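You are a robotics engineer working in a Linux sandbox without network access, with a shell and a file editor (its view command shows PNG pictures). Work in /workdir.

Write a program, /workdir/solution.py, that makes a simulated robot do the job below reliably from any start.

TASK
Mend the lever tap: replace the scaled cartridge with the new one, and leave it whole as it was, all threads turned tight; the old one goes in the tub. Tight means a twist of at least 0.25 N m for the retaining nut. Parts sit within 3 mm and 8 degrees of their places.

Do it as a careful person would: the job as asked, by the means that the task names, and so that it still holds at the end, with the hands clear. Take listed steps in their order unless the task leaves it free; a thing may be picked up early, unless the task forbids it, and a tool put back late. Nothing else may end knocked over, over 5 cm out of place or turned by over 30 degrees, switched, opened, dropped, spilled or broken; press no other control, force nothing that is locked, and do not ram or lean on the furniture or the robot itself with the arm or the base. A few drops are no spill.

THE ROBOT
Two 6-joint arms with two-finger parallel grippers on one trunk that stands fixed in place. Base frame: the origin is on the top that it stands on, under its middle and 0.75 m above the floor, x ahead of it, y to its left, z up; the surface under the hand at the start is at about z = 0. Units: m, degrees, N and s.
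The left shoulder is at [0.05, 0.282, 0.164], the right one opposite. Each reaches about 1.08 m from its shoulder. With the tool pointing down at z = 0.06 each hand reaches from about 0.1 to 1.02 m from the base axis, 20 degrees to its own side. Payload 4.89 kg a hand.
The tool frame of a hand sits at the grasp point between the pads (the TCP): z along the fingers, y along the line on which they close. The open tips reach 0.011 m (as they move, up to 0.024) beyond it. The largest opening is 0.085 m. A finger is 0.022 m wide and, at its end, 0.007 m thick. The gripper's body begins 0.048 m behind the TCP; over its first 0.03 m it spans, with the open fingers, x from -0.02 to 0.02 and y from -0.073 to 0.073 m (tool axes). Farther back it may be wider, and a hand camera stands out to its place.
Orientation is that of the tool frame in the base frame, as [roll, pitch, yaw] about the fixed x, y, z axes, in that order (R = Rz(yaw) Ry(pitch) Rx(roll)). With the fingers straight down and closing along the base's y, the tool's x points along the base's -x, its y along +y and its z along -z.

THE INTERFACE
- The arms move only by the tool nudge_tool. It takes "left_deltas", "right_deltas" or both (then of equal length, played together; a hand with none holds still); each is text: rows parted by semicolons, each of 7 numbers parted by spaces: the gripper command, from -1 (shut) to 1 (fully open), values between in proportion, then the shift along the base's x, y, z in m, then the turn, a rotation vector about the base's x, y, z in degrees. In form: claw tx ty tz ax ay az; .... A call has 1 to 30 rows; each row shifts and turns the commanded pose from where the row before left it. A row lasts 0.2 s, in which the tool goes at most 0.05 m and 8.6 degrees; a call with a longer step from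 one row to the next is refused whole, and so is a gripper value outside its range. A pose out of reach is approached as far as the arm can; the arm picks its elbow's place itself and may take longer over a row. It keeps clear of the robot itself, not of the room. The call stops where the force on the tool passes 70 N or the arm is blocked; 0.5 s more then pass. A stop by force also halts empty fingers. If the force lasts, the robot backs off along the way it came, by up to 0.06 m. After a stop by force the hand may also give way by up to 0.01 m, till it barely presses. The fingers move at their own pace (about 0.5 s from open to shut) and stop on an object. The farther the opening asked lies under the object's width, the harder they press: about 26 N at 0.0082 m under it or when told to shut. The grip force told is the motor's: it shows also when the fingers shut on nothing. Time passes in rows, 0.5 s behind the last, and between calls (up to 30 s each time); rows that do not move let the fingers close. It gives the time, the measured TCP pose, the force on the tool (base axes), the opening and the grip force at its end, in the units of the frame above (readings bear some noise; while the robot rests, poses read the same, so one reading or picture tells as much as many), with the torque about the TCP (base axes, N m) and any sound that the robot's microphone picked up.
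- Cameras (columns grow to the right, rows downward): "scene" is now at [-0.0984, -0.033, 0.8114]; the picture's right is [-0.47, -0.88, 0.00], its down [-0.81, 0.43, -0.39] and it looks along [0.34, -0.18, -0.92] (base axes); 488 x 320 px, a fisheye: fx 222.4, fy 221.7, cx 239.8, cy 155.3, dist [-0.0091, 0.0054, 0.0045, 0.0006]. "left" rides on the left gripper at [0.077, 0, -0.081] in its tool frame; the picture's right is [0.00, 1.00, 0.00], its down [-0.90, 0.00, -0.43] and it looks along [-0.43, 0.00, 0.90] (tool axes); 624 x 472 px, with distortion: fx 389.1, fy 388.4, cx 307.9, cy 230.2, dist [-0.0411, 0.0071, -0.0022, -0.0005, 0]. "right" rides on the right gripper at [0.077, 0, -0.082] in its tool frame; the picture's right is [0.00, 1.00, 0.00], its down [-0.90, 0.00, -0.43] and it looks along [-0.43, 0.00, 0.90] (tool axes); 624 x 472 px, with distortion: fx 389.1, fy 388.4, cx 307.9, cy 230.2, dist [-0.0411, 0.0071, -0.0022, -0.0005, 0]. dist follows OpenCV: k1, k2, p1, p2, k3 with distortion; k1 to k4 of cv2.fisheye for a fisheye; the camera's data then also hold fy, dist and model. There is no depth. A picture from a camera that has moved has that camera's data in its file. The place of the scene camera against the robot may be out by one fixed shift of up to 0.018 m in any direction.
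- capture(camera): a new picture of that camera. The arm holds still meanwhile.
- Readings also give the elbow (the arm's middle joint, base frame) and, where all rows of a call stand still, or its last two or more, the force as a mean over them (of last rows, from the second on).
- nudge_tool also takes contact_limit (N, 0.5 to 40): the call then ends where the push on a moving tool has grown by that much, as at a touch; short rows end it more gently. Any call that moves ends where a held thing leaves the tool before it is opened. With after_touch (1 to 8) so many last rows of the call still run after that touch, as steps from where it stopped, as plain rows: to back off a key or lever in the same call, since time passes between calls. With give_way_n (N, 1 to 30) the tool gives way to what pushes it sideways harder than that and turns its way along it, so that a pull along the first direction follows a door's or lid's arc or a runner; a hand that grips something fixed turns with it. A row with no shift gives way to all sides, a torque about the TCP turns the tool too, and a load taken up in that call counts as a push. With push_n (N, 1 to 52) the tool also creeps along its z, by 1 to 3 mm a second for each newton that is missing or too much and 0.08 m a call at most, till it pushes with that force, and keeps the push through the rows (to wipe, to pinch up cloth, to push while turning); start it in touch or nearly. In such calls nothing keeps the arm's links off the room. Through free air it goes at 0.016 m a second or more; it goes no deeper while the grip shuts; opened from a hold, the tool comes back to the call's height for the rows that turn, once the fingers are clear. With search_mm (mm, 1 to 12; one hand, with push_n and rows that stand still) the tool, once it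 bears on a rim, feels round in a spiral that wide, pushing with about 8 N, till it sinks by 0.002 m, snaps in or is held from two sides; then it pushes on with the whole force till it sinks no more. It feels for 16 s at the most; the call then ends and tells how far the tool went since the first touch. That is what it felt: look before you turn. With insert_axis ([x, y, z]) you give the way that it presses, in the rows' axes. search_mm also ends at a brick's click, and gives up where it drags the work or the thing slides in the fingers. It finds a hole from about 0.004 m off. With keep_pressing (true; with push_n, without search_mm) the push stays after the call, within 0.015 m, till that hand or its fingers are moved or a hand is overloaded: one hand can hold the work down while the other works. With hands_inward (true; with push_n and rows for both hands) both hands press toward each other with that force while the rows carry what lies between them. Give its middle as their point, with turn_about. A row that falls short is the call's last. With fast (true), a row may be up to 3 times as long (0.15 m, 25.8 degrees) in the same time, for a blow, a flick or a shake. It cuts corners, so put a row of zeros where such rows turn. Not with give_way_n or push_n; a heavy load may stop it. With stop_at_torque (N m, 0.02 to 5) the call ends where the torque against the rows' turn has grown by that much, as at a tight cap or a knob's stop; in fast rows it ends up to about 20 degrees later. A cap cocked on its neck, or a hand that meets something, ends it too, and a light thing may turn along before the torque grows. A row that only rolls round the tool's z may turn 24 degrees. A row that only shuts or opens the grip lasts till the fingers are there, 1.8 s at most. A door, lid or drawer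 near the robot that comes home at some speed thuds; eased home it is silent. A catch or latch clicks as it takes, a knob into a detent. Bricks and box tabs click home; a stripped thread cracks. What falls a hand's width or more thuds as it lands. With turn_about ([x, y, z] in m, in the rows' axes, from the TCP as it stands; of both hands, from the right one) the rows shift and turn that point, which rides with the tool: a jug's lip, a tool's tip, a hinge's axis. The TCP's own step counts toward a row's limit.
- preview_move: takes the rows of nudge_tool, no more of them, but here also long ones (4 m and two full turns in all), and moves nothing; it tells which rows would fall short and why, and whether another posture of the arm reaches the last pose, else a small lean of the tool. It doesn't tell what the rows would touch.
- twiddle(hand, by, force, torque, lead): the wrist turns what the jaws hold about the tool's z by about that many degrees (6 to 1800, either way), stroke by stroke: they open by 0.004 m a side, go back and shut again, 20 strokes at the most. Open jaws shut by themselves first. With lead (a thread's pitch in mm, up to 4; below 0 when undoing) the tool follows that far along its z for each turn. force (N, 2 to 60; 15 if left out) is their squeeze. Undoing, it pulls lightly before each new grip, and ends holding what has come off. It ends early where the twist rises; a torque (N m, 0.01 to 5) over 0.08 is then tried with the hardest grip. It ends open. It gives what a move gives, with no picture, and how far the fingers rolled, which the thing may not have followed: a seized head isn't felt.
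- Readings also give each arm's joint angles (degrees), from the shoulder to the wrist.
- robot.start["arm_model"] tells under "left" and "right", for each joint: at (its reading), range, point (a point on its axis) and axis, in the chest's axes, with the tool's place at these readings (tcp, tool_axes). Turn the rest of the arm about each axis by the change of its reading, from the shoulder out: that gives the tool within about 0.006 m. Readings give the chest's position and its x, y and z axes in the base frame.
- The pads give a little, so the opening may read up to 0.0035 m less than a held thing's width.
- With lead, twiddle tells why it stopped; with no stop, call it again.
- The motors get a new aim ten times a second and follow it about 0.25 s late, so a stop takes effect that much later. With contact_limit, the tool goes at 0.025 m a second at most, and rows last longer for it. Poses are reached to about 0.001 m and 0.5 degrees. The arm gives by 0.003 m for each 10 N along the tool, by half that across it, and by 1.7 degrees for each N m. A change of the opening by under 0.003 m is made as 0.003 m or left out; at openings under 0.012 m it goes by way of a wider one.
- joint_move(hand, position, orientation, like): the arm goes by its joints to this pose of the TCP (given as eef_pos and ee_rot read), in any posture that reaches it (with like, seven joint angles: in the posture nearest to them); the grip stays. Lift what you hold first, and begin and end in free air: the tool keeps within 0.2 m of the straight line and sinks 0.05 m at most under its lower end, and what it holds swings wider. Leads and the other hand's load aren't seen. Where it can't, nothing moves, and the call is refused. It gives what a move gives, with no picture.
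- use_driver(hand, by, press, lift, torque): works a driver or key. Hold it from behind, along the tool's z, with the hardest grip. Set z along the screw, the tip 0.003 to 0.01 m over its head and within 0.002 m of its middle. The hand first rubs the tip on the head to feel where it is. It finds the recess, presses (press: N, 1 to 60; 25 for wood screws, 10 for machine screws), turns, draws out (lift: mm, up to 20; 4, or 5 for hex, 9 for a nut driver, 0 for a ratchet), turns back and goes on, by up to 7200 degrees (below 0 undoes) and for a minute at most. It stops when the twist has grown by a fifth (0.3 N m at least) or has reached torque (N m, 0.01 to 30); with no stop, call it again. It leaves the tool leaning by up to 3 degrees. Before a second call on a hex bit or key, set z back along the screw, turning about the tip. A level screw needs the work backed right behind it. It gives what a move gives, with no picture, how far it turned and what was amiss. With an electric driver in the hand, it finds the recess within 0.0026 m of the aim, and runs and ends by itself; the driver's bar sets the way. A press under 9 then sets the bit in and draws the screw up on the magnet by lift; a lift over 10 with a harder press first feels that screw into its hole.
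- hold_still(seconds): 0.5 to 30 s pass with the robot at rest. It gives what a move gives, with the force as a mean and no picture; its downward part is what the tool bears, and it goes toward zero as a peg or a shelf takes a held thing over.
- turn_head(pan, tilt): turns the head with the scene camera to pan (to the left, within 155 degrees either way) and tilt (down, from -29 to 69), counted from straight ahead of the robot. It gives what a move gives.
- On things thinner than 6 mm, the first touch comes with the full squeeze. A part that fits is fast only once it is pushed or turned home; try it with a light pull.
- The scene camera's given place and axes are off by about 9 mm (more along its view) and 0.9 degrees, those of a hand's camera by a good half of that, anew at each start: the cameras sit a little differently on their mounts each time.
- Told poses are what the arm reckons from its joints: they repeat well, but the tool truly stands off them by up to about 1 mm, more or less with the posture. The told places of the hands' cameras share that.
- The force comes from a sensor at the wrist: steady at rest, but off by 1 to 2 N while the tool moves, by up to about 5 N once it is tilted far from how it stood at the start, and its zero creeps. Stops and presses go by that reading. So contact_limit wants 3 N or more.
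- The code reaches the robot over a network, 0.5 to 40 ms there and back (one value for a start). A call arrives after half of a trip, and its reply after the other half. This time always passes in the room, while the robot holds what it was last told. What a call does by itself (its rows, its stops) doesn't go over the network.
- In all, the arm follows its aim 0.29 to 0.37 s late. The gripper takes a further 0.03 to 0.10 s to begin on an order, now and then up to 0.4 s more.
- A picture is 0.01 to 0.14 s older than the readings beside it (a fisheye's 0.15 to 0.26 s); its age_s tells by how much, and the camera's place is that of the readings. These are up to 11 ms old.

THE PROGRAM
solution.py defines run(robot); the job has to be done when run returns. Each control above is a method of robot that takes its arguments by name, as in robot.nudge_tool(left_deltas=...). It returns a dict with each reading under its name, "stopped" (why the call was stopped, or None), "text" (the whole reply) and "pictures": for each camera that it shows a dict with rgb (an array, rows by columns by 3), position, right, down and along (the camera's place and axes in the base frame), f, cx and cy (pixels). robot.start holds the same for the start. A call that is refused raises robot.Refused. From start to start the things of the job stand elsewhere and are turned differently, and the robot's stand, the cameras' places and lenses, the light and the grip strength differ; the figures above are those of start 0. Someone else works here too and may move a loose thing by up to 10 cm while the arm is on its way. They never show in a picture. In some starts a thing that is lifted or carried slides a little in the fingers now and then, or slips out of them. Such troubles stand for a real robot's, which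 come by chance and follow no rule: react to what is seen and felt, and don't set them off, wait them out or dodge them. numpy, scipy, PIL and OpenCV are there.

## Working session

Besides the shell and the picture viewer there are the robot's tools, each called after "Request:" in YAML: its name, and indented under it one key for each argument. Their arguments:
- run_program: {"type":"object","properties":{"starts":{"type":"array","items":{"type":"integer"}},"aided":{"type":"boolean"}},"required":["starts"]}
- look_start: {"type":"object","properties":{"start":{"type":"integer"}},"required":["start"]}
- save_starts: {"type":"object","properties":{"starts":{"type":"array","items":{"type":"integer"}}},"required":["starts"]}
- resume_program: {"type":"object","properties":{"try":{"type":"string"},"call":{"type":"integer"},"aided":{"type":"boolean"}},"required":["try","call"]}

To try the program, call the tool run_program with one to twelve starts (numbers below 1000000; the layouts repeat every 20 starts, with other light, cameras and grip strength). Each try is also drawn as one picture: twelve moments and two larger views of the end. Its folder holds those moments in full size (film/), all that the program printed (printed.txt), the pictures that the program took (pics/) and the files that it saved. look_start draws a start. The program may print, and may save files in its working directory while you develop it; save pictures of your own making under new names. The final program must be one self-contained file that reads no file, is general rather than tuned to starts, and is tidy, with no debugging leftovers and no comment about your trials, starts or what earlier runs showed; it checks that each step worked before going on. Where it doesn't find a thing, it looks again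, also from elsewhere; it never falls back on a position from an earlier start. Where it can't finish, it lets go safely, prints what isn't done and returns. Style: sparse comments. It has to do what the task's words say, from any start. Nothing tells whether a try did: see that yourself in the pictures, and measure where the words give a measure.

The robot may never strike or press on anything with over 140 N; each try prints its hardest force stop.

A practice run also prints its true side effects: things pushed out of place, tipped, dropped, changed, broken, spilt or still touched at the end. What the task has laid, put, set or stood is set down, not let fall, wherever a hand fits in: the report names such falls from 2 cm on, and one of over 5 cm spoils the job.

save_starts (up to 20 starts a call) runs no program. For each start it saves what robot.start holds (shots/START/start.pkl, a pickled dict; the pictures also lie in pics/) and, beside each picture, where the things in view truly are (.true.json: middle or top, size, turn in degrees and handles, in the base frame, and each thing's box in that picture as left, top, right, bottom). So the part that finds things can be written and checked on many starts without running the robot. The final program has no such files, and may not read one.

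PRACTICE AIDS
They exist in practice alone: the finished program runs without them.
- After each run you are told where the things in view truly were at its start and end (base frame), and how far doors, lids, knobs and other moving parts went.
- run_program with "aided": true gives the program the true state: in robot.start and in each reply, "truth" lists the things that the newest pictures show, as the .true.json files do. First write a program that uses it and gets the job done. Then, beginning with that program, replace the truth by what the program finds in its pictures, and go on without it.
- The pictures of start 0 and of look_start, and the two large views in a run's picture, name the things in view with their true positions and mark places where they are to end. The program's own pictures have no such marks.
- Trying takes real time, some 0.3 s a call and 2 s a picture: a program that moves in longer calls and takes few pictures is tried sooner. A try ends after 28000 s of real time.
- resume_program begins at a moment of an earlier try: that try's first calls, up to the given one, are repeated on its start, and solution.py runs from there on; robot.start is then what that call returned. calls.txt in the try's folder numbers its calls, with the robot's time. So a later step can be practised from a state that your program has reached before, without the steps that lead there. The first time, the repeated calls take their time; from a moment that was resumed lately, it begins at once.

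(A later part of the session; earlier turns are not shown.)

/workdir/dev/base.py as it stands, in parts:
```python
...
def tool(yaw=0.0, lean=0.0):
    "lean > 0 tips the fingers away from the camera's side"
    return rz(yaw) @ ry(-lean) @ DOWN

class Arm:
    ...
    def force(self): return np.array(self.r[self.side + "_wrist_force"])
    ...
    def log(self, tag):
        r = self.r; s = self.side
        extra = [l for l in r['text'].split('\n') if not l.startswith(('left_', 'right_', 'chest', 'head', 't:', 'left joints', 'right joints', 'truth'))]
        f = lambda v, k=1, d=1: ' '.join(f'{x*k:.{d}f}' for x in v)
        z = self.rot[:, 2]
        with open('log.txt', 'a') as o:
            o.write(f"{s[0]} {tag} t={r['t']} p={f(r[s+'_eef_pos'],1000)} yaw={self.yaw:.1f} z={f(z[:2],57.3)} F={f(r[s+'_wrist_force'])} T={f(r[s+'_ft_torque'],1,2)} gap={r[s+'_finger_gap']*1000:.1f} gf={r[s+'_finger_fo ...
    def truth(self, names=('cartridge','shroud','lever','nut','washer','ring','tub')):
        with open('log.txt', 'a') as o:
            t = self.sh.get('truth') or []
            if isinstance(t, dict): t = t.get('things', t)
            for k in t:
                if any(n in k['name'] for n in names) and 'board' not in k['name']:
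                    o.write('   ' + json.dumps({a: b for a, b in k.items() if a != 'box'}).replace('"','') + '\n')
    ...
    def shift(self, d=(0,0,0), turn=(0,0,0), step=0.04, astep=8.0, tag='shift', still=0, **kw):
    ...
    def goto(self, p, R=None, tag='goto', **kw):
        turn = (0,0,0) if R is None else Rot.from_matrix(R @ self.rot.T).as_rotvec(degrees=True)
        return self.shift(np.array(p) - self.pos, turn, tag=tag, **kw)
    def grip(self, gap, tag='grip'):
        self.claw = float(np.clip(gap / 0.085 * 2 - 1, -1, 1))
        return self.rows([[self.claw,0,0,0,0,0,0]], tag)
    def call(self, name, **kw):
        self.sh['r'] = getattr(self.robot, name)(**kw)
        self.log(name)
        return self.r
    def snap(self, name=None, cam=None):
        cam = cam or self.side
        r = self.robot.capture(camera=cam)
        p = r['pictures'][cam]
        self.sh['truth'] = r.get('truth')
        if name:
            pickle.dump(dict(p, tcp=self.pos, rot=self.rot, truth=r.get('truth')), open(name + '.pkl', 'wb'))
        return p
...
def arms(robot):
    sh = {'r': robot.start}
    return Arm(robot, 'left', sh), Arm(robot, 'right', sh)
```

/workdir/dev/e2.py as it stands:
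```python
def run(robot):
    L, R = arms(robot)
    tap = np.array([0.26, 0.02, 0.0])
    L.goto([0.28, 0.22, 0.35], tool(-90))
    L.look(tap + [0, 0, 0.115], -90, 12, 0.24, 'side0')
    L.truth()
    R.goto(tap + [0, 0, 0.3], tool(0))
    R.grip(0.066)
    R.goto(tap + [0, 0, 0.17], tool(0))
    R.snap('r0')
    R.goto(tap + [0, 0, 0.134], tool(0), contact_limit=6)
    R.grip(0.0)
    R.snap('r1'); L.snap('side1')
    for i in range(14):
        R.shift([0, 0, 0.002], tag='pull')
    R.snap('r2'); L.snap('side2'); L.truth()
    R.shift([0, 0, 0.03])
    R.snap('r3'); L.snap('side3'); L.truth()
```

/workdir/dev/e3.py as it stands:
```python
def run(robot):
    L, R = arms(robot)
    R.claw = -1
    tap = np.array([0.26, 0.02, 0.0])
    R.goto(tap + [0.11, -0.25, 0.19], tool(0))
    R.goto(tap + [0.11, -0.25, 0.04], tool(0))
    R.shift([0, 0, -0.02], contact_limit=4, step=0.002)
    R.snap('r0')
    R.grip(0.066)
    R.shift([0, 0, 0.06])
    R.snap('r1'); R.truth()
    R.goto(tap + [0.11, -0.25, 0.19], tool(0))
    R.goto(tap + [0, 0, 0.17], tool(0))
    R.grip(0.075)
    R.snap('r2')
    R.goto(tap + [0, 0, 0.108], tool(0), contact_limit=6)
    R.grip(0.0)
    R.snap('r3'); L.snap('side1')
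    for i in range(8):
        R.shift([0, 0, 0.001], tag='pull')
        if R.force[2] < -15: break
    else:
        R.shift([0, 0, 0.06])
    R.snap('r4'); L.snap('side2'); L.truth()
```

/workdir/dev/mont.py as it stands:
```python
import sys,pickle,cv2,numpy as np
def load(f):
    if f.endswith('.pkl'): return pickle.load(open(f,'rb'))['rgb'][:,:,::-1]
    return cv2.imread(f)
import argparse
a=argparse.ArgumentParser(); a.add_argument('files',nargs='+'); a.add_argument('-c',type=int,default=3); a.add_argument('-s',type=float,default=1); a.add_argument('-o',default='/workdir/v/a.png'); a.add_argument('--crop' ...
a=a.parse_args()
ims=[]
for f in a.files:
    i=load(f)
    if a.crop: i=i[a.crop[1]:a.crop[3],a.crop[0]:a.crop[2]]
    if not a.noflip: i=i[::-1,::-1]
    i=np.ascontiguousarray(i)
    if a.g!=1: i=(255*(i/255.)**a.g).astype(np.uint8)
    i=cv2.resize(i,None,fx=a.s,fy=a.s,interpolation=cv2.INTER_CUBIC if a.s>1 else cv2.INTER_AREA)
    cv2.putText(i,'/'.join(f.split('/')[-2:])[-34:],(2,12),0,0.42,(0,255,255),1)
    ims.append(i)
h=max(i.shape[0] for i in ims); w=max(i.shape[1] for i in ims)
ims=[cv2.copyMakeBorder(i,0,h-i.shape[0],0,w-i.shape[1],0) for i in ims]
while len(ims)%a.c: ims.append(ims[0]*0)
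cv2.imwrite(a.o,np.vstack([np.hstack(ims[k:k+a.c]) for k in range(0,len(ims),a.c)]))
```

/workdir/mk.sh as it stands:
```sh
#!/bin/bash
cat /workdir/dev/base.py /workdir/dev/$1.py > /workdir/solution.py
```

Request:
resume_program:
  try: "004_start0"
  call: 53
  aided: true

```text
start 0: the program ran to its end; ended at 62 s after 22 calls; force stops 0; side effects: mix shroud is still touched; picture: runs/005_start0/film.png
truly, at the start (base frame, m): new cartridge middle [0.212, 0.178, 0.041], turned -21.0 degrees; shroud middle [0.26, 0.02, 0.094], turned -90.0 degrees; tap lever middle [0.229, 0.02, 0.124], turned -90.0 degrees; scrap tray top [0.22, -0.145, 0.009], turned -90.0 degrees; blue cold water paddle middle [0.45, 0.348, 0.2], turned to -0.0 degrees (shut 0.0, open 20.0); bottle seat middle [0.613, 0.396, 0.353], turned -92.0 degrees; red hot water paddle middle [0.454, 0.451, 0.2], turned to -0.0 degrees (shut 0.0, open 20.0); water dispenser middle [0.59, 0.397, 0.193], turned -92.0 degrees; leaflet middle [0.567, -0.266, 0.133], turned -102.0 degrees; drip tray grille middle [0.482, 0.402, 0.028], turned -92.0 degrees; drip tray middle [0.482, 0.402, 0.019], turned -92.0 degrees; grey and yellow cloth middle [0.573, 0.123, 0.011], its own corners [[0.491, 0.19, 0.003], [0.442, 0.195, 0.003], [0.55, 0.228, 0.003], [0.482, 0.155, 0.008]], 32% lying open
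truly, at the end (base frame, m): new cartridge middle [0.212, 0.178, 0.041], turned -21.0 degrees; retaining nut middle [0.26, 0.02, 0.093], turned -90.0 degrees; shroud middle [0.26, 0.02, 0.162], turned -90.0 degrees; tap lever middle [0.339, -0.231, 0.02], turned -90.0 degrees; scaled cartridge middle [0.258, 0.02, 0.089], turned -90.0 degrees; scrap tray top [0.22, -0.145, 0.009], turned -90.0 degrees; lever tap middle [0.235, 0.02, 0.048], turned -90.0 degrees; lever tap kit board middle [0.285, 0.02, 0.003], turned -90.0 degrees; tub middle [0.22, -0.145, 0.02], turned -90.0 degrees; blue cold water paddle middle [0.45, 0.348, 0.2], turned to -0.0 degrees (shut 0.0, open 20.0); grey and yellow cloth middle [0.573, 0.123, 0.011], its own corners [[0.491, 0.19, 0.003], [0.442, 0.195, 0.003], [0.55, 0.228, 0.003], [0.482, 0.155, 0.008]], 32% lying open; red hot water paddle middle [0.454, 0.451, 0.2], turned to -0.0 degrees (shut 0.0, open 20.0); drip tray grille middle [0.482, 0.402, 0.028], turned -92.0 degrees; drip tray middle [0.482, 0.402, 0.019], turned -92.0 degrees; leaflet middle [0.567, -0.266, 0.133], turned -102.0 degrees; water dispenser middle [0.59, 0.397, 0.193], turned -92.0 degrees
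truly, parts that move: blue cold water paddle turns from 0 (shut) to 20 (open) degrees: -0 at the start, -0 to -0 on the way, -0 at the end; red hot water paddle turns from 0 (shut) to 20 (open) degrees: -0 at the start, -0 to -0 on the way, -0 at the end
```

```bash
cd /workdir; d=$(ls -d runs/* | tail -1); echo $d; cat $d/log.txt; cat $d/calls.txt | cut -c1-100 | tail -2
```

```text
runs/005_start0
   {name: shroud, centre: [0.26, 0.02, 0.101], size: [0.057, 0.057, 0.03], yaw: -90.0, tilt: 0, foot_top_z: [0.086, 0.116]}
r pull t=53.6 p=259.8 20.2 122.5 yaw=-0.1 z=-0.1 0.2 F=0.2 0.2 -0.8 T=-0.06 0.07 0.00 gap=56.7 gf=25.6  
   {name: shroud, centre: [0.26, 0.02, 0.107], size: [0.057, 0.057, 0.03], yaw: -90.0, tilt: 0, foot_top_z: [0.092, 0.122]}
r pull t=54.5 p=260.0 20.2 128.7 yaw=-0.1 z=0.0 0.2 F=0.2 0.2 -0.5 T=-0.01 0.06 0.01 gap=56.7 gf=25.7  
   {name: shroud, centre: [0.26, 0.02, 0.114], size: [0.057, 0.057, 0.03], yaw: -90.0, tilt: 0, foot_top_z: [0.099, 0.129]}
r pull t=55.4 p=259.9 20.3 134.8 yaw=-0.1 z=0.0 0.2 F=-0.1 0.1 -0.8 T=-0.03 0.00 -0.01 gap=56.7 gf=25.6  
   {name: shroud, centre: [0.26, 0.02, 0.12], size: [0.057, 0.057, 0.03], yaw: -90.0, tilt: 0, foot_top_z: [0.105, 0.135]}
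r pull t=56.4 p=259.9 20.4 140.8 yaw=-0.1 z=0.0 0.2 F=0.0 0.3 -0.5 T=-0.05 0.03 0.00 gap=56.7 gf=25.3  
   {name: shroud, centre: [0.26, 0.02, 0.126], size: [0.057, 0.057, 0.03], yaw: -90.0, tilt: 0, foot_top_z: [0.111, 0.141]}
r pull t=57.3 p=259.8 20.1 146.8 yaw=-0.1 z=-0.1 0.1 F=-0.2 -0.2 -0.8 T=0.01 -0.01 0.00 gap=56.7 gf=26.0  
   {name: shroud, centre: [0.26, 0.02, 0.132], size: [0.057, 0.057, 0.03], yaw: -90.0, tilt: 0, foot_top_z: [0.117, 0.147]}
r pull t=58.2 p=259.9 20.0 152.9 yaw=-0.1 z=0.0 0.2 F=0.0 0.0 -0.7 T=0.00 0.01 -0.02 gap=56.7 gf=25.6  
   {name: shroud, centre: [0.26, 0.02, 0.138], size: [0.057, 0.057, 0.03], yaw: -90.0, tilt: 0, foot_top_z: [0.123, 0.153]}
r pull t=59.1 p=260.0 20.0 159.1 yaw=-0.1 z=0.0 0.2 F=0.0 0.5 -0.7 T=-0.09 0.03 0.01 gap=56.7 gf=25.0  
   {name: shroud, centre: [0.26, 0.02, 0.144], size: [0.057, 0.057, 0.03], yaw: -90.0, tilt: 0, foot_top_z: [0.129, 0.159]}
r pull t=60.1 p=259.8 20.0 165.1 yaw=-0.1 z=0.0 0.2 F=0.1 0.7 -0.8 T=-0.12 0.02 0.00 gap=56.7 gf=25.7  
   {name: shroud, centre: [0.26, 0.02, 0.15], size: [0.057, 0.057, 0.03], yaw: -90.0, tilt: 0, foot_top_z: [0.135, 0.165]}
r pull t=61.0 p=259.8 20.0 170.5 yaw=-0.1 z=-0.1 0.1 F=0.0 0.0 -0.9 T=0.00 0.03 -0.01 gap=56.7 gf=25.5  
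   {name: shroud, centre: [0.26, 0.02, 0.156], size: [0.057, 0.057, 0.03], yaw: -90.0, tilt: 0, foot_top_z: [0.141, 0.171]}
r pull t=61.9 p=259.8 20.2 176.7 yaw=-0.1 z=0.0 0.2 F=0.5 0.6 -0.9 T=-0.10 0.08 0.02 gap=56.7 gf=25.8  
   {name: shroud, centre: [0.26, 0.02, 0.162], size: [0.057, 0.057, 0.03], yaw: -90.0, tilt: 0, foot_top_z: [0.147, 0.177]}
74 61.9 s capture
75 62.0 s capture
```

```bash
cd /workdir; cat > dev/e5.py <<'EOF'
def run(robot):
    L, R = arms(robot)
    R.claw = -1
    tap = np.array([0.26, 0.02, 0.0])
    R.goto(tap + [0.11, -0.15, 0.18], tool(0))
    R.goto(tap + [0.11, -0.15, 0.045], tool(0))
    R.shift([0, 0, -0.02], contact_limit=4, step=0.002)
    R.grip(0.075)
    R.shift([0, 0, 0.06])
    R.snap('r1'); R.truth(['shroud'])
    R.goto(tap + [0.11, -0.15, 0.17], tool(0))
    R.goto(tap + [0, 0, 0.16], tool(0))
    R.snap('r2')
    R.goto(tap + [0, 0, 0.16], tool(-100))
    R.goto(tap + [0, 0, 0.106], tool(-100), contact_limit=6)
    R.grip(0.0)
    R.snap('r3'); L.snap('side1')
    for i in range(5):
        R.shift(turn=[0, 0, 3], tag='turn', still=2)
    for i in range(6):
        R.shift(turn=[0, 0, 30], tag='turn', still=2)
    R.snap('r4'); L.snap('side2'); L.truth(['nut'])
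EOF
sed -i 's/L.look(tap/L.look(tap/' dev/e5.py
python3 - <<'EOF'
s=open('/workdir/dev/e5.py').read()
s=s.replace("    tap = np.array([0.26, 0.02, 0.0])\n","    tap = np.array([0.26, 0.02, 0.0])\n    L.shift([0, 0.06, 0.0])\n")
open('/workdir/dev/e5.py','w').write(s)
EOF
./mk.sh e5
```

```text
(no output)
```

Request:
resume_program:
  try: "005_start0"
  call: 75
  aided: true

```text
start 0: the program ran to its end; ended at 100 s after 28 calls; force stops 0; side effects: mix nut is still touched; picture: runs/006_start0/film.png
truly, at the start (base frame, m): new cartridge middle [0.212, 0.178, 0.041], turned -21.0 degrees; shroud middle [0.26, 0.02, 0.094], turned -90.0 degrees; tap lever middle [0.229, 0.02, 0.124], turned -90.0 degrees; scrap tray top [0.22, -0.145, 0.009], turned -90.0 degrees; blue cold water paddle middle [0.45, 0.348, 0.2], turned to -0.0 degrees (shut 0.0, open 20.0); bottle seat middle [0.613, 0.396, 0.353], turned -92.0 degrees; red hot water paddle middle [0.454, 0.451, 0.2], turned to -0.0 degrees (shut 0.0, open 20.0); water dispenser middle [0.59, 0.397, 0.193], turned -92.0 degrees; leaflet middle [0.567, -0.266, 0.133], turned -102.0 degrees; drip tray grille middle [0.482, 0.402, 0.028], turned -92.0 degrees; drip tray middle [0.482, 0.402, 0.019], turned -92.0 degrees; grey and yellow cloth middle [0.573, 0.123, 0.011], its own corners [[0.491, 0.19, 0.003], [0.442, 0.195, 0.003], [0.55, 0.228, 0.003], [0.482, 0.155, 0.008]], 32% lying open
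truly, at the end (base frame, m): new cartridge middle [0.212, 0.178, 0.041], turned -21.0 degrees; thrust ring middle [0.26, 0.02, 0.099], turned -90.0 degrees; retaining nut middle [0.26, 0.02, 0.094], turned 105.0 degrees; shroud middle [0.37, -0.131, 0.02], turned -90.0 degrees; tap lever middle [0.339, -0.231, 0.02], turned -90.0 degrees; scaled cartridge middle [0.258, 0.02, 0.089], turned -90.0 degrees; scrap tray top [0.22, -0.145, 0.009], turned -90.0 degrees; lever tap middle [0.236, 0.02, 0.048], turned -90.0 degrees; lever tap kit board middle [0.285, 0.02, 0.003], turned -90.0 degrees; tub middle [0.22, -0.145, 0.02], turned -90.0 degrees; blue cold water paddle middle [0.45, 0.348, 0.2], turned to -0.0 degrees (shut 0.0, open 20.0); red hot water paddle middle [0.454, 0.451, 0.2], turned to -0.0 degrees (shut 0.0, open 20.0); drip tray grille middle [0.482, 0.402, 0.028], turned -92.0 degrees; grey and yellow cloth middle [0.573, 0.123, 0.011], its own corners [[0.491, 0.19, 0.003], [0.442, 0.195, 0.003], [0.55, 0.228, 0.003], [0.482, 0.155, 0.008]], 32% lying open; drip tray middle [0.482, 0.402, 0.019], turned -92.0 degrees; water dispenser middle [0.59, 0.397, 0.193], turned -92.0 degrees
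truly, parts that move: blue cold water paddle turns from 0 (shut) to 20 (open) degrees: -0 at the start, -0 to -0 on the way, -0 at the end; red hot water paddle turns from 0 (shut) to 20 (open) degrees: -0 at the start, -0 to -0 on the way, -0 at the end
```

```bash
cd /workdir; d=$(ls -d runs/* | tail -1); echo $d; cat $d/log.txt; cat $d/calls.txt | cut -c1-100 | tail -2; python3 dev/mont.py $d/side*.pkl $d/r?.pkl -c 3 -s 0.8
```

```text
runs/006_start0
l shift t=63.1 p=260.3 195.8 177.4 yaw=-90.0 z=0.3 -45.5 F=0.0 0.7 1.6 T=0.17 -0.05 -0.01 gap=85.3 gf=0.0 ["left hand out of reach, approached as far as the arm can: row 2 (row 2: the arm would meet the robot's body; short by 0.008 m and 0.0 degrees)"]
r goto t=64.8 p=370.3 -129.8 180.0 yaw=0.4 z=-0.0 0.0 F=0.2 0.2 -0.5 T=-0.03 0.06 0.00 gap=56.7 gf=25.5  
r goto t=66.3 p=370.1 -130.7 45.6 yaw=-0.1 z=0.1 -0.0 F=0.1 0.2 -0.3 T=-0.03 0.03 0.02 gap=56.7 gf=25.8  
r shift t=68.3 p=370.3 -129.8 35.2 yaw=-0.1 z=-0.0 -0.0 F=0.2 0.3 0.5 T=-0.05 0.03 0.03 gap=56.7 gf=25.9 ["stopped in row 7 (right hand): the force on the tool changed by as much as was asked; the commanded pose now lies on the row's line, as far along as t"]
r grip t=69.4 p=370.3 -129.8 35.1 yaw=-0.1 z=-0.0 -0.0 F=0.3 0.7 0.4 T=-0.09 0.06 0.02 gap=75.1 gf=0.2  
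r shift t=70.5 p=369.7 -130.1 94.8 yaw=-0.1 z=0.1 -0.0 F=0.0 0.5 -0.3 T=-0.09 0.00 0.01 gap=75.1 gf=0.1  
   {name: shroud, centre: [0.37, -0.131, 0.02], size: [0.057, 0.057, 0.03], yaw: -90.0, tilt: 0, foot_top_z: [0.005, 0.035]}
r goto t=71.7 p=370.2 -129.8 170.4 yaw=-0.1 z=0.1 0.1 F=-0.1 0.5 -0.1 T=-0.07 0.01 0.00 gap=75.1 gf=0.1  
r goto t=73.3 p=259.5 19.7 160.0 yaw=-0.1 z=0.1 -0.2 F=0.1 0.4 0.1 T=-0.03 0.05 0.02 gap=75.1 gf=0.1  
r goto t=76.7 p=260.3 20.2 159.8 yaw=-99.8 z=0.1 0.5 F=0.0 -0.1 0.1 T=0.03 0.01 0.01 gap=75.1 gf=0.2  
r goto t=79.5 p=260.0 20.0 105.9 yaw=-99.8 z=0.3 -0.2 F=-0.2 0.6 0.3 T=-0.08 -0.01 0.02 gap=75.1 gf=0.1  
r grip t=81.5 p=259.5 20.1 106.0 yaw=-99.8 z=0.2 -0.1 F=-3.8 2.2 0.7 T=-0.06 -0.15 0.19 gap=50.7 gf=25.7  
r turn t=82.9 p=259.5 20.1 106.0 yaw=-97.5 z=0.1 -0.1 F=-0.5 -0.4 1.4 T=0.03 0.32 -0.16 gap=50.7 gf=25.4  
r turn t=84.2 p=259.6 20.1 106.0 yaw=-94.1 z=0.1 -0.1 F=1.3 1.0 0.3 T=-0.04 -0.14 -0.12 gap=50.7 gf=25.0  
r turn t=85.5 p=259.6 20.1 106.0 yaw=-91.1 z=0.1 -0.1 F=1.0 1.2 0.0 T=-0.07 -0.23 -0.07 gap=50.7 gf=25.9  
r turn t=86.8 p=259.6 20.1 106.0 yaw=-88.0 z=0.1 -0.1 F=0.1 0.2 0.4 T=0.02 0.22 -0.07 gap=50.7 gf=25.9  
r turn t=88.1 p=259.6 20.1 106.0 yaw=-85.1 z=0.1 -0.1 F=0.2 0.8 -0.1 T=-0.08 -0.26 0.03 gap=50.7 gf=25.2  
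r turn t=90.0 p=259.8 20.1 106.1 yaw=-54.9 z=0.1 -0.0 F=0.5 0.7 0.2 T=-0.06 -0.08 0.01 gap=50.7 gf=25.9  
r turn t=91.9 p=260.0 20.3 106.3 yaw=-25.0 z=0.2 0.1 F=-0.4 0.7 0.4 T=-0.04 -0.07 0.04 gap=50.7 gf=25.6  
r turn t=93.8 p=260.0 20.5 106.4 yaw=4.8 z=0.2 0.2 F=0.4 0.3 0.7 T=-0.10 0.03 0.01 gap=50.7 gf=25.9  
r turn t=95.8 p=259.9 20.4 106.4 yaw=35.4 z=0.2 0.4 F=1.3 2.9 -0.1 T=0.33 0.15 0.00 gap=50.7 gf=25.6  
r turn t=97.7 p=259.8 20.4 106.5 yaw=65.3 z=0.0 0.5 F=-1.0 4.5 1.6 T=0.03 0.18 -0.02 gap=50.7 gf=25.4  
r turn t=99.6 p=259.7 20.4 106.6 yaw=95.2 z=-0.3 0.7 F=-3.4 1.6 1.8 T=-0.03 -0.25 0.02 gap=50.7 gf=26.2  
   {name: retaining nut, centre: [0.26, 0.02, 0.094], size: [0.05, 0.05, 0.023], yaw: 105.0, tilt: 0, foot_top_z: [0.082, 0.106]}
102 99.6 s capture
103 99.6 s capture
```

View /workdir/v/a.png

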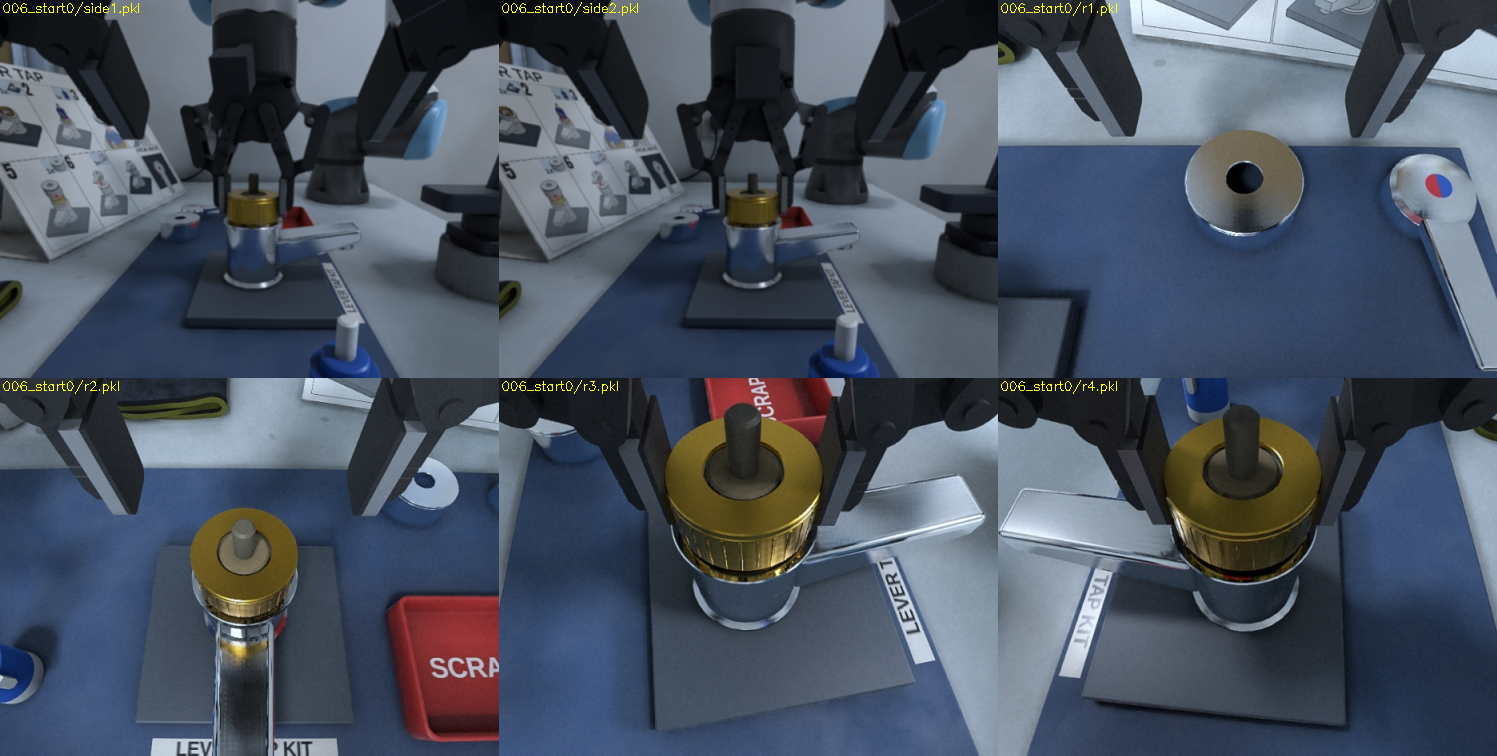

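```bash
cd /workdir; sed -i "s/e\[:150\] for e in extra/(e[:400] if not e.startswith('stopped in row') else e[:90]) for e in extra/" dev/base.py; cat > dev/e6.py <<'EOF'
def run(robot):
    L, R = arms(robot)
    R.claw = -1
    tap = np.array([0.26, 0.02, 0.0])
    for i in range(8):
        r = R.call('twiddle', hand='right', by=-180, force=15, lead=-1.5)
        L.snap(f'side{i}'); L.truth(['nut', 'ring'])
        if R.gap < 0.053: break
    R.snap('r1')
EOF
./mk.sh e6
```

```text
(no output)
```

Request:
resume_program:
  try: "006_start0"
  call: 103
  aided: true

```text
start 0: the program ran to its end; ended at 310 s after 17 calls; force stops 0; side effects: none; picture: runs/007_start0/film.png
truly, at the start (base frame, m): new cartridge middle [0.212, 0.178, 0.041], turned -21.0 degrees; shroud middle [0.26, 0.02, 0.094], turned -90.0 degrees; tap lever middle [0.229, 0.02, 0.124], turned -90.0 degrees; scrap tray top [0.22, -0.145, 0.009], turned -90.0 degrees; blue cold water paddle middle [0.45, 0.348, 0.2], turned to -0.0 degrees (shut 0.0, open 20.0); bottle seat middle [0.613, 0.396, 0.353], turned -92.0 degrees; red hot water paddle middle [0.454, 0.451, 0.2], turned to -0.0 degrees (shut 0.0, open 20.0); water dispenser middle [0.59, 0.397, 0.193], turned -92.0 degrees; leaflet middle [0.567, -0.266, 0.133], turned -102.0 degrees; drip tray grille middle [0.482, 0.402, 0.028], turned -92.0 degrees; drip tray middle [0.482, 0.402, 0.019], turned -92.0 degrees; grey and yellow cloth middle [0.573, 0.123, 0.011], its own corners [[0.491, 0.19, 0.003], [0.442, 0.195, 0.003], [0.55, 0.228, 0.003], [0.482, 0.155, 0.008]], 32% lying open
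truly, at the end (base frame, m): new cartridge middle [0.212, 0.178, 0.041], turned -21.0 degrees; thrust ring middle [0.259, 0.02, 0.099], turned -89.0 degrees; retaining nut middle [0.26, 0.02, 0.099], turned -79.0 degrees; shroud middle [0.37, -0.131, 0.02], turned -90.0 degrees; tap lever middle [0.339, -0.232, 0.02], turned -90.0 degrees; scaled cartridge middle [0.258, 0.02, 0.089], turned -89.0 degrees; scrap tray top [0.22, -0.145, 0.009], turned -90.0 degrees; lever tap middle [0.235, 0.019, 0.048], turned -89.0 degrees; lever tap kit board middle [0.285, 0.02, 0.003], turned -90.0 degrees; tub middle [0.22, -0.145, 0.02], turned -90.0 degrees; blue cold water paddle middle [0.45, 0.348, 0.2], turned to -0.0 degrees (shut 0.0, open 20.0); red hot water paddle middle [0.454, 0.451, 0.2], turned to -0.0 degrees (shut 0.0, open 20.0); drip tray grille middle [0.482, 0.402, 0.028], turned -92.0 degrees; grey and yellow cloth middle [0.573, 0.123, 0.011], its own corners [[0.491, 0.19, 0.003], [0.442, 0.195, 0.003], [0.55, 0.228, 0.003], [0.482, 0.155, 0.008]], 32% lying open; drip tray middle [0.482, 0.402, 0.019], turned -92.0 degrees; water dispenser middle [0.59, 0.397, 0.193], turned -92.0 degrees
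truly, parts that move: blue cold water paddle turns from 0 (shut) to 20 (open) degrees: -0 at the start, -0 to -0 on the way, -0 at the end; red hot water paddle turns from 0 (shut) to 20 (open) degrees: -0 at the start, -0 to -0 on the way, -0 at the end
```

```bash
cd /workdir; d=$(ls -d runs/* | tail -1); echo $d; cat $d/log.txt; cat $d/calls.txt | cut -c1-100 | tail -2; python3 dev/mont.py $d/side*.pkl $d/r?.pkl -c 4 -s 1.5 --crop 210 120 410 320
```

```text
runs/007_start0
r twiddle t=122.2 p=260.0 20.5 107.2 yaw=94.6 z=-0.5 0.3 F=-0.5 0.1 -0.1 T=-0.03 -0.06 0.01 gap=64.5 gf=0.0 ['fingers rolled: -180.0', 'strokes: 3']
   {name: retaining nut, centre: [0.26, 0.02, 0.095], size: [0.05, 0.05, 0.023], yaw: -76.0, tilt: 0, foot_top_z: [0.083, 0.106]}
r twiddle t=145.4 p=259.9 20.3 107.9 yaw=94.6 z=-0.8 0.1 F=-0.1 0.4 0.0 T=-0.06 0.00 0.02 gap=64.5 gf=0.1 ['fingers rolled: -180.0', 'strokes: 3']
   {name: retaining nut, centre: [0.26, 0.02, 0.096], size: [0.05, 0.05, 0.023], yaw: 104.0, tilt: 0, foot_top_z: [0.084, 0.107]}
r twiddle t=169.4 p=260.0 20.1 108.6 yaw=94.5 z=-1.0 0.2 F=-0.4 0.7 0.2 T=-0.09 -0.06 0.03 gap=64.5 gf=0.0 ['fingers rolled: -180.0', 'strokes: 3']
   {name: retaining nut, centre: [0.26, 0.02, 0.096], size: [0.05, 0.05, 0.023], yaw: -76.0, tilt: 0, foot_top_z: [0.085, 0.108]}
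r twiddle t=193.0 p=259.8 20.6 109.5 yaw=94.6 z=-1.1 0.1 F=-0.2 0.0 -0.2 T=-0.03 -0.03 0.00 gap=64.5 gf=0.0 ['fingers rolled: -180.0', 'strokes: 3']
   {name: retaining nut, centre: [0.26, 0.02, 0.097], size: [0.05, 0.05, 0.023], yaw: 103.0, tilt: 0, foot_top_z: [0.085, 0.109]}
r twiddle t=216.3 p=260.1 20.0 111.0 yaw=94.4 z=-1.0 0.1 F=-0.2 0.3 0.0 T=-0.05 -0.01 0.00 gap=64.5 gf=0.0 ['fingers rolled: -180.0', 'strokes: 3']
   {name: retaining nut, centre: [0.26, 0.02, 0.098], size: [0.05, 0.05, 0.023], yaw: -77.0, tilt: 0, foot_top_z: [0.086, 0.109]}
r twiddle t=240.3 p=260.0 20.5 111.5 yaw=94.3 z=-1.0 0.0 F=0.0 0.6 0.2 T=-0.10 -0.01 0.01 gap=64.5 gf=0.0 ['fingers rolled: -180.0', 'strokes: 3']
   {name: retaining nut, centre: [0.26, 0.02, 0.099], size: [0.05, 0.05, 0.023], yaw: 103.0, tilt: 0, foot_top_z: [0.087, 0.11]}
r twiddle t=264.8 p=259.9 20.0 112.6 yaw=94.1 z=-1.5 -0.0 F=0.0 0.2 0.3 T=-0.03 -0.02 0.00 gap=64.5 gf=0.1 ['fingers rolled: -180.0', 'strokes: 3']
   {name: retaining nut, centre: [0.26, 0.019, 0.099], size: [0.05, 0.05, 0.023], yaw: -77.0, tilt: 0, foot_top_z: [0.087, 0.111]}
r twiddle t=309.5 p=260.6 22.8 115.1 yaw=60.7 z=-0.9 -0.9 F=0.0 0.0 0.4 T=-0.02 0.00 0.03 gap=64.5 gf=0.1 ['fingers rolled: -128.0', 'strokes: 6', 'stopped: it turns too hard, or the strokes slip, at about 0.82 N m']
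   {name: retaining nut, centre: [0.26, 0.02, 0.099], size: [0.05, 0.05, 0.023], yaw: -79.0, tilt: 0, foot_top_z: [0.087, 0.111]}
119 309.6 s capture
120 309.6 s capture
```

```bash
cd /workdir; d=$(ls -d runs/* | tail -1); tail -18 $d/calls.txt | tr '\n' ';'; python3 dev/mont.py $d/side[067].pkl -c 3 -s 3 --crop 240 150 390 290 -g 0.7
```

```text
103 99.6 s capture;104 122.2 s twiddle;105 122.2 s capture;106 145.4 s twiddle;107 145.4 s capture;108 169.4 s twiddle;109 169.4 s capture;110 193.0 s twiddle;111 193.1 s capture;112 216.3 s twiddle;113 216.4 s capture;114 240.3 s twiddle;115 240.3 s capture;116 264.8 s twiddle;117 264.8 s capture;118 309.5 s twiddle;119 309.6 s capture;120 309.6 s capture;
```

View /workdir/v/a.png

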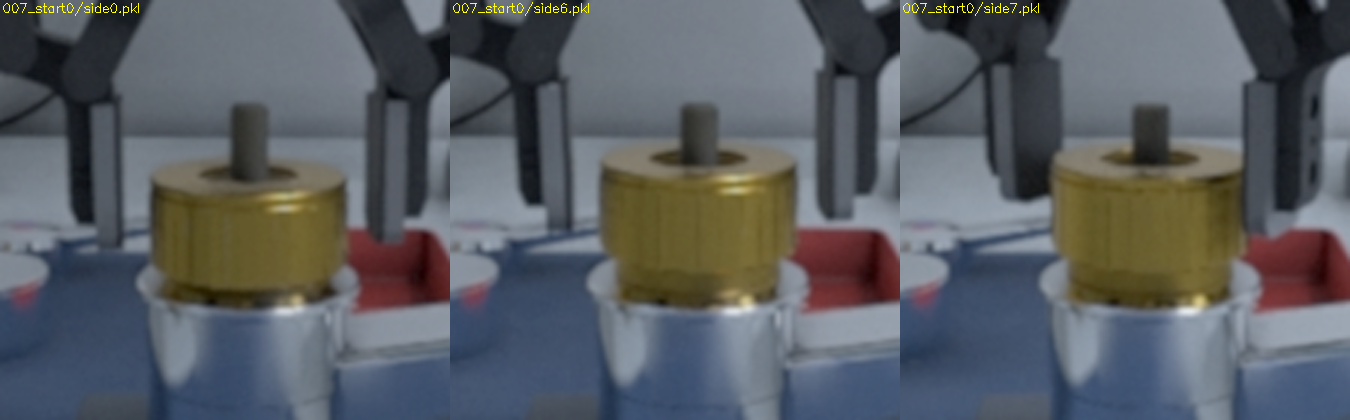

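```bash
cd /workdir; cat > dev/e7.py <<'EOF'
def run(robot):
    L, R = arms(robot)
    R.claw = 0.5
    tap = np.array([0.26, 0.02, 0.0])
    R.goto(tap + [0, 0, 0.1115], tool(0))
    R.goto(tap + [0, 0, 0.1115], tool(-100))
    R.goto(tap + [0, 0, 0.1115], tool(-100))
    R.grip(0)
    R.shift([0, 0, 0.001], still=2)
    for i in range(15):
        R.shift([0, 0, 0.0015 * 20 / 360], turn=[0, 0, 20], tag='turn', still=2, stop_at_torque=0.3)
        if i % 3 == 2 or i > 6:
            L.snap(f'side{i}'); L.truth(['nut'])
        if R.r['stopped']: break
    for i in range(6):
        R.shift([0, 0, 0.001], still=2)
        if R.force[2] < -10: break
    L.snap(f'sideE'); L.truth(['nut', 'ring', 'lever tap'])
EOF
./mk.sh e7
```

```text
(no output)
```

Request:
resume_program:
  try: "007_start0"
  call: 115
  aided: true

```text
start 0: the program ran to its end; ended at 285 s after 37 calls; force stops 0; side effects: mix nut is still touched; picture: runs/008_start0/film.png
truly, at the start (base frame, m): new cartridge middle [0.212, 0.178, 0.041], turned -21.0 degrees; shroud middle [0.26, 0.02, 0.094], turned -90.0 degrees; tap lever middle [0.229, 0.02, 0.124], turned -90.0 degrees; scrap tray top [0.22, -0.145, 0.009], turned -90.0 degrees; blue cold water paddle middle [0.45, 0.348, 0.2], turned to -0.0 degrees (shut 0.0, open 20.0); bottle seat middle [0.613, 0.396, 0.353], turned -92.0 degrees; red hot water paddle middle [0.454, 0.451, 0.2], turned to -0.0 degrees (shut 0.0, open 20.0); water dispenser middle [0.59, 0.397, 0.193], turned -92.0 degrees; leaflet middle [0.567, -0.266, 0.133], turned -102.0 degrees; drip tray grille middle [0.482, 0.402, 0.028], turned -92.0 degrees; drip tray middle [0.482, 0.402, 0.019], turned -92.0 degrees; grey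 and yellow cloth middle [0.573, 0.123, 0.011], its own corners [[0.491, 0.19, 0.003], [0.442, 0.195, 0.003], [0.55, 0.228, 0.003], [0.482, 0.155, 0.008]], 32% lying open
truly, at the end (base frame, m): new cartridge middle [0.212, 0.178, 0.041], turned -21.0 degrees; thrust ring middle [0.26, 0.02, 0.099], turned -90.0 degrees; retaining nut middle [0.26, 0.02, 0.106], turned 43.0 degrees; shroud middle [0.37, -0.131, 0.02], turned -90.0 degrees; tap lever middle [0.339, -0.231, 0.02], turned -90.0 degrees; scaled cartridge middle [0.259, 0.02, 0.089], turned -90.0 degrees; scrap tray top [0.22, -0.145, 0.009], turned -90.0 degrees; lever tap middle [0.236, 0.02, 0.048], turned -90.0 degrees; lever tap kit board middle [0.285, 0.02, 0.003], turned -90.0 degrees; tub middle [0.22, -0.145, 0.02], turned -90.0 degrees; blue cold water paddle middle [0.45, 0.348, 0.2], turned to -0.0 degrees (shut 0.0, open 20.0); red hot water paddle middle [0.454, 0.451, 0.2], turned to -0.0 degrees (shut 0.0, open 20.0); drip tray grille middle [0.482, 0.402, 0.028], turned -92.0 degrees; drip tray middle [0.482, 0.402, 0.019], turned -92.0 degrees; grey and yellow cloth middle [0.573, 0.123, 0.011], its own corners [[0.491, 0.19, 0.003], [0.442, 0.195, 0.003], [0.55, 0.228, 0.003], [0.482, 0.155, 0.008]], 32% lying open; water dispenser middle [0.59, 0.397, 0.193], turned -92.0 degrees
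truly, parts that move: blue cold water paddle turns from 0 (shut) to 20 (open) degrees: -0 at the start, -0 to -0 on the way, -0 at the end; red hot water paddle turns from 0 (shut) to 20 (open) degrees: -0 at the start, -0 to -0 on the way, -0 at the end
```

```bash
cd /workdir; d=$(ls -d runs/* | tail -1); echo $d; cat $d/log.txt; cat $d/calls.txt | cut -c1-100 | tail -2
```

```text
runs/008_start0
r goto t=243.5 p=259.6 20.2 111.0 yaw=-0.1 z=0.0 0.1 F=-0.1 0.3 0.2 T=-0.05 0.01 0.01 gap=64.5 gf=0.1  
r goto t=246.8 p=259.6 20.2 111.2 yaw=-100.0 z=-0.1 0.1 F=-0.3 0.6 0.1 T=-0.08 0.00 0.00 gap=64.5 gf=0.1  
r goto t=247.7 p=259.6 20.2 111.3 yaw=-99.9 z=-0.1 0.1 F=-0.4 0.6 0.0 T=-0.08 -0.01 0.00 gap=64.5 gf=0.0  
r grip t=249.5 p=259.7 20.1 111.4 yaw=-99.9 z=-0.2 0.1 F=-0.1 0.5 0.1 T=-0.09 0.00 -0.01 gap=49.9 gf=26.0  
r shift t=251.7 p=259.7 20.1 111.4 yaw=-99.9 z=-0.2 0.1 F=0.3 1.3 -3.2 T=-0.11 -0.01 -0.01 gap=49.9 gf=25.6  
r turn t=253.4 p=259.6 20.1 111.5 yaw=-79.7 z=-0.1 0.1 F=0.3 0.9 -3.7 T=-0.10 0.04 -0.04 gap=49.9 gf=25.9  
r turn t=255.1 p=259.6 20.1 111.6 yaw=-59.7 z=-0.2 -0.0 F=-4.3 -1.0 -2.4 T=-0.04 -0.06 -0.04 gap=49.9 gf=25.6  
r turn t=256.8 p=259.6 20.1 111.6 yaw=-39.7 z=-0.2 -0.1 F=-0.4 0.3 -2.9 T=-0.03 -0.03 -0.02 gap=49.9 gf=25.7  
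   {name: retaining nut, centre: [0.26, 0.02, 0.099], size: [0.05, 0.05, 0.023], yaw: 163.0, tilt: 0, foot_top_z: [0.087, 0.11]}
r turn t=258.6 p=259.6 20.1 111.7 yaw=-19.9 z=-0.2 -0.2 F=-2.0 -2.9 -2.6 T=-0.02 -0.04 -0.05 gap=49.9 gf=25.6  
r turn t=260.3 p=259.6 20.1 111.8 yaw=0.3 z=-0.1 -0.2 F=-1.5 -2.8 -2.5 T=-0.03 0.03 -0.02 gap=49.9 gf=25.2  
r turn t=262.0 p=259.6 20.1 111.9 yaw=20.0 z=0.1 -0.2 F=-0.1 0.4 -3.2 T=-0.08 0.00 -0.02 gap=49.9 gf=25.5  
   {name: retaining nut, centre: [0.26, 0.02, 0.099], size: [0.05, 0.05, 0.023], yaw: -137.0, tilt: 0, foot_top_z: [0.087, 0.111]}
r turn t=263.7 p=259.5 20.1 112.1 yaw=40.0 z=0.1 -0.2 F=-1.7 -3.0 -2.3 T=-0.03 0.00 -0.05 gap=49.9 gf=25.3  
r turn t=265.4 p=260.0 20.3 113.9 yaw=60.2 z=-0.3 0.1 F=-0.3 0.5 -0.7 T=-0.10 -0.01 -0.01 gap=49.9 gf=26.0  
   {name: retaining nut, centre: [0.26, 0.02, 0.101], size: [0.05, 0.05, 0.023], yaw: -97.0, tilt: 1, foot_top_z: [0.089, 0.113]}
r turn t=267.1 p=260.0 20.3 113.5 yaw=80.0 z=-0.3 0.1 F=-0.3 0.3 -1.1 T=-0.05 -0.02 0.01 gap=49.9 gf=26.0  
   {name: retaining nut, centre: [0.26, 0.02, 0.101], size: [0.05, 0.05, 0.023], yaw: -77.0, tilt: 1, foot_top_z: [0.089, 0.112]}
r turn t=268.9 p=260.2 20.5 113.0 yaw=100.2 z=-0.3 0.0 F=-0.2 0.0 -1.1 T=0.00 -0.04 0.01 gap=49.9 gf=25.4  
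   {name: retaining nut, centre: [0.26, 0.02, 0.1], size: [0.05, 0.05, 0.023], yaw: -57.0, tilt: 1, foot_top_z: [0.088, 0.112]}
r turn t=270.6 p=260.2 20.6 113.0 yaw=120.0 z=-0.3 -0.1 F=-0.2 0.1 -0.7 T=0.00 -0.02 -0.02 gap=49.9 gf=26.3  
   {name: retaining nut, centre: [0.26, 0.02, 0.1], size: [0.05, 0.05, 0.023], yaw: -37.0, tilt: 1, foot_top_z: [0.088, 0.112]}
r turn t=272.3 p=259.8 20.4 113.8 yaw=140.3 z=-0.2 0.1 F=-0.2 0.0 -0.8 T=-0.01 -0.02 0.01 gap=49.9 gf=26.2  
   {name: retaining nut, centre: [0.26, 0.02, 0.101], size: [0.05, 0.05, 0.023], yaw: -17.0, tilt: 0, foot_top_z: [0.089, 0.113]}
r turn t=274.1 p=259.7 20.3 113.1 yaw=160.3 z=-0.2 0.1 F=0.0 0.3 -0.9 T=-0.02 0.03 0.03 gap=49.9 gf=25.8  
   {name: retaining nut, centre: [0.26, 0.02, 0.1], size: [0.05, 0.05, 0.023], yaw: 3.0, tilt: 0, foot_top_z: [0.088, 0.112]}
r turn t=275.8 p=259.9 20.3 113.9 yaw=-179.8 z=-0.2 -0.0 F=-0.2 0.8 -0.9 T=-0.11 -0.01 0.00 gap=49.9 gf=26.1  
   {name: retaining nut, centre: [0.26, 0.02, 0.101], size: [0.05, 0.05, 0.023], yaw: 23.0, tilt: 0, foot_top_z: [0.089, 0.113]}
r turn t=277.5 p=259.6 20.3 112.9 yaw=-159.6 z=-0.2 -0.2 F=-0.2 0.5 -1.0 T=-0.04 0.00 0.02 gap=49.9 gf=25.7  
   {name: retaining nut, centre: [0.26, 0.02, 0.1], size: [0.05, 0.05, 0.023], yaw: 43.0, tilt: 0, foot_top_z: [0.088, 0.112]}
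r shift t=278.9 p=259.7 20.4 115.0 yaw=-159.6 z=-0.2 -0.2 F=-0.2 0.4 -0.9 T=-0.04 -0.01 0.00 gap=49.9 gf=25.5  
r shift t=280.2 p=259.7 20.4 115.2 yaw=-159.6 z=-0.2 -0.2 F=-0.2 0.2 -1.4 T=-0.01 -0.02 -0.02 gap=49.9 gf=26.3  
r shift t=281.5 p=259.8 20.3 115.9 yaw=-159.6 z=-0.2 -0.2 F=0.0 0.5 -1.2 T=-0.06 0.01 0.00 gap=49.9 gf=25.4  
r shift t=282.8 p=259.9 20.2 117.5 yaw=-159.6 z=-0.2 -0.2 F=0.1 0.7 -0.8 T=-0.10 0.04 0.01 gap=49.9 gf=25.9  
r shift t=284.1 p=259.9 20.2 118.6 yaw=-159.6 z=-0.2 -0.2 F=-0.2 0.8 -0.7 T=-0.09 0.01 0.01 gap=49.9 gf=25.8  
r shift t=285.4 p=259.9 20.1 118.9 yaw=-159.6 z=-0.2 -0.2 F=-0.2 0.5 -0.9 T=-0.07 -0.02 0.01 gap=49.9 gf=24.9  
   {name: thrust ring, centre: [0.26, 0.02, 0.099], size: [0.039, 0.039, 0.005], yaw: -90.0, tilt: 0, foot_top_z: [0.097, 0.102]}
   {name: retaining nut, centre: [0.26, 0.02, 0.106], size: [0.05, 0.05, 0.023], yaw: 43.0, tilt: 0, foot_top_z: [0.094, 0.118]}
   {name: lever tap, centre: [0.236, 0.02, 0.048], size: [0.14, 0.159, 0.086], yaw: -90.0, tilt: 0, foot_top_z: [0.005, 0.091]}
151 285.4 s nudge_tool
152 285.4 s capture
```

```bash
cd /workdir; cat > dev/e8.py <<'EOF'
def run(robot):
    L, R = arms(robot)
    R.claw = -1
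    tap = np.array([0.26, 0.02, 0.0])
    R.shift([0, 0, 0.04], step=0.005)
    R.shift(turn=[0, 0, -200], astep=20)
    R.snap('r0'); L.snap('side0'); L.truth(['nut', 'ring'])
    R.goto(tap + [0.045, -0.19, 0.16], tool(0))
    R.goto(tap + [0.045, -0.19, 0.04], tool(0))
    R.shift([0, 0, -0.02], contact_limit=4, step=0.002)
    R.grip(0.066)
    R.shift([0, 0, 0.06])
    R.snap('r1'); R.truth(['nut'])
    R.shift([0, 0, 0.07])
    R.goto(tap + [0, 0, 0.16], tool(0))
    R.snap('r2')
    R.grip(0.055)
    R.goto(tap + [0, 0, 0.1165], tool(0), contact_limit=6)
    R.snap('r3')
    R.grip(0.0)
    R.snap('r4'); L.snap('side1')
    R.shift([0, 0, 0.04], step=0.005)
    R.snap('r5'); L.snap('side2'); L.truth(['ring', 'scaled'])
    R.goto(tap + [0.045, -0.11, 0.16], tool(0))
    R.goto(tap + [0.045, -0.11, 0.04], tool(0))
    R.shift([0, 0, -0.02], contact_limit=4, step=0.002)
    R.snap('r6'); R.truth(['ring'])
    R.grip(0.055)
    R.shift([0, 0, 0.06])
    R.snap('r7'); R.truth(['ring'])
    R.shift([0, 0, 0.07])
    R.goto(tap + [0, 0, 0.16], tool(0))
    R.snap('r8')
    R.goto(tap + [0, 0, 0.1165], tool(0), contact_limit=6)
    R.grip(0.0)
    R.snap('r9'); L.snap('side3')
    for i in range(8):
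        R.shift([0, 0, 0.001], still=2)
        if R.force[2] < -15: break
    L.snap('side4'); L.truth(['scaled', 'lever tap'])
EOF
./mk.sh e8
```

```text
(no output)
```

Request:
resume_program:
  try: "008_start0"
  call: 152
  aided: true

```text
start 0: the program ran to its end; ended at 334 s after 45 calls; force stops 0; side effects: mix old is still touched; picture: runs/009_start0/film.png
truly, at the start (base frame, m): new cartridge middle [0.212, 0.178, 0.041], turned -21.0 degrees; shroud middle [0.26, 0.02, 0.094], turned -90.0 degrees; tap lever middle [0.229, 0.02, 0.124], turned -90.0 degrees; scrap tray top [0.22, -0.145, 0.009], turned -90.0 degrees; blue cold water paddle middle [0.45, 0.348, 0.2], turned to -0.0 degrees (shut 0.0, open 20.0); bottle seat middle [0.613, 0.396, 0.353], turned -92.0 degrees; red hot water paddle middle [0.454, 0.451, 0.2], turned to -0.0 degrees (shut 0.0, open 20.0); water dispenser middle [0.59, 0.397, 0.193], turned -92.0 degrees; leaflet middle [0.567, -0.266, 0.133], turned -102.0 degrees; drip tray grille middle [0.482, 0.402, 0.028], turned -92.0 degrees; drip tray middle [0.482, 0.402, 0.019], turned -92.0 degrees; grey and yellow cloth middle [0.573, 0.123, 0.011], its own corners [[0.491, 0.19, 0.003], [0.442, 0.195, 0.003], [0.55, 0.228, 0.003], [0.482, 0.155, 0.008]], 32% lying open
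truly, at the end (base frame, m): new cartridge middle [0.212, 0.178, 0.041], turned -21.0 degrees; thrust ring middle [0.305, -0.091, 0.008], turned -90.0 degrees; retaining nut middle [0.304, -0.171, 0.017], turned -157.0 degrees; shroud middle [0.37, -0.131, 0.02], turned -90.0 degrees; tap lever middle [0.339, -0.231, 0.02], turned -90.0 degrees; scaled cartridge middle [0.259, 0.02, 0.096], turned -90.0 degrees; scrap tray top [0.22, -0.145, 0.009], turned -90.0 degrees; lever tap middle [0.236, 0.02, 0.048], turned -90.0 degrees; lever tap kit board middle [0.285, 0.02, 0.003], turned -90.0 degrees; tub middle [0.22, -0.145, 0.02], turned -90.0 degrees; blue cold water paddle middle [0.45, 0.348, 0.2], turned to -0.0 degrees (shut 0.0, open 20.0); red hot water paddle middle [0.454, 0.451, 0.2], turned to -0.0 degrees (shut 0.0, open 20.0); drip tray grille middle [0.482, 0.402, 0.028], turned -92.0 degrees; drip tray middle [0.482, 0.402, 0.019], turned -92.0 degrees; grey and yellow cloth middle [0.573, 0.123, 0.011], its own corners [[0.491, 0.19, 0.003], [0.442, 0.195, 0.003], [0.55, 0.228, 0.003], [0.482, 0.155, 0.008]], 32% lying open; water dispenser middle [0.59, 0.397, 0.193], turned -92.0 degrees
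truly, parts that move: blue cold water paddle turns from 0 (shut) to 20 (open) degrees: -0 at the start, -0 to -0 on the way, -0 at the end; red hot water paddle turns from 0 (shut) to 20 (open) degrees: -0 at the start, -0 to -0 on the way, -0 at the end
```

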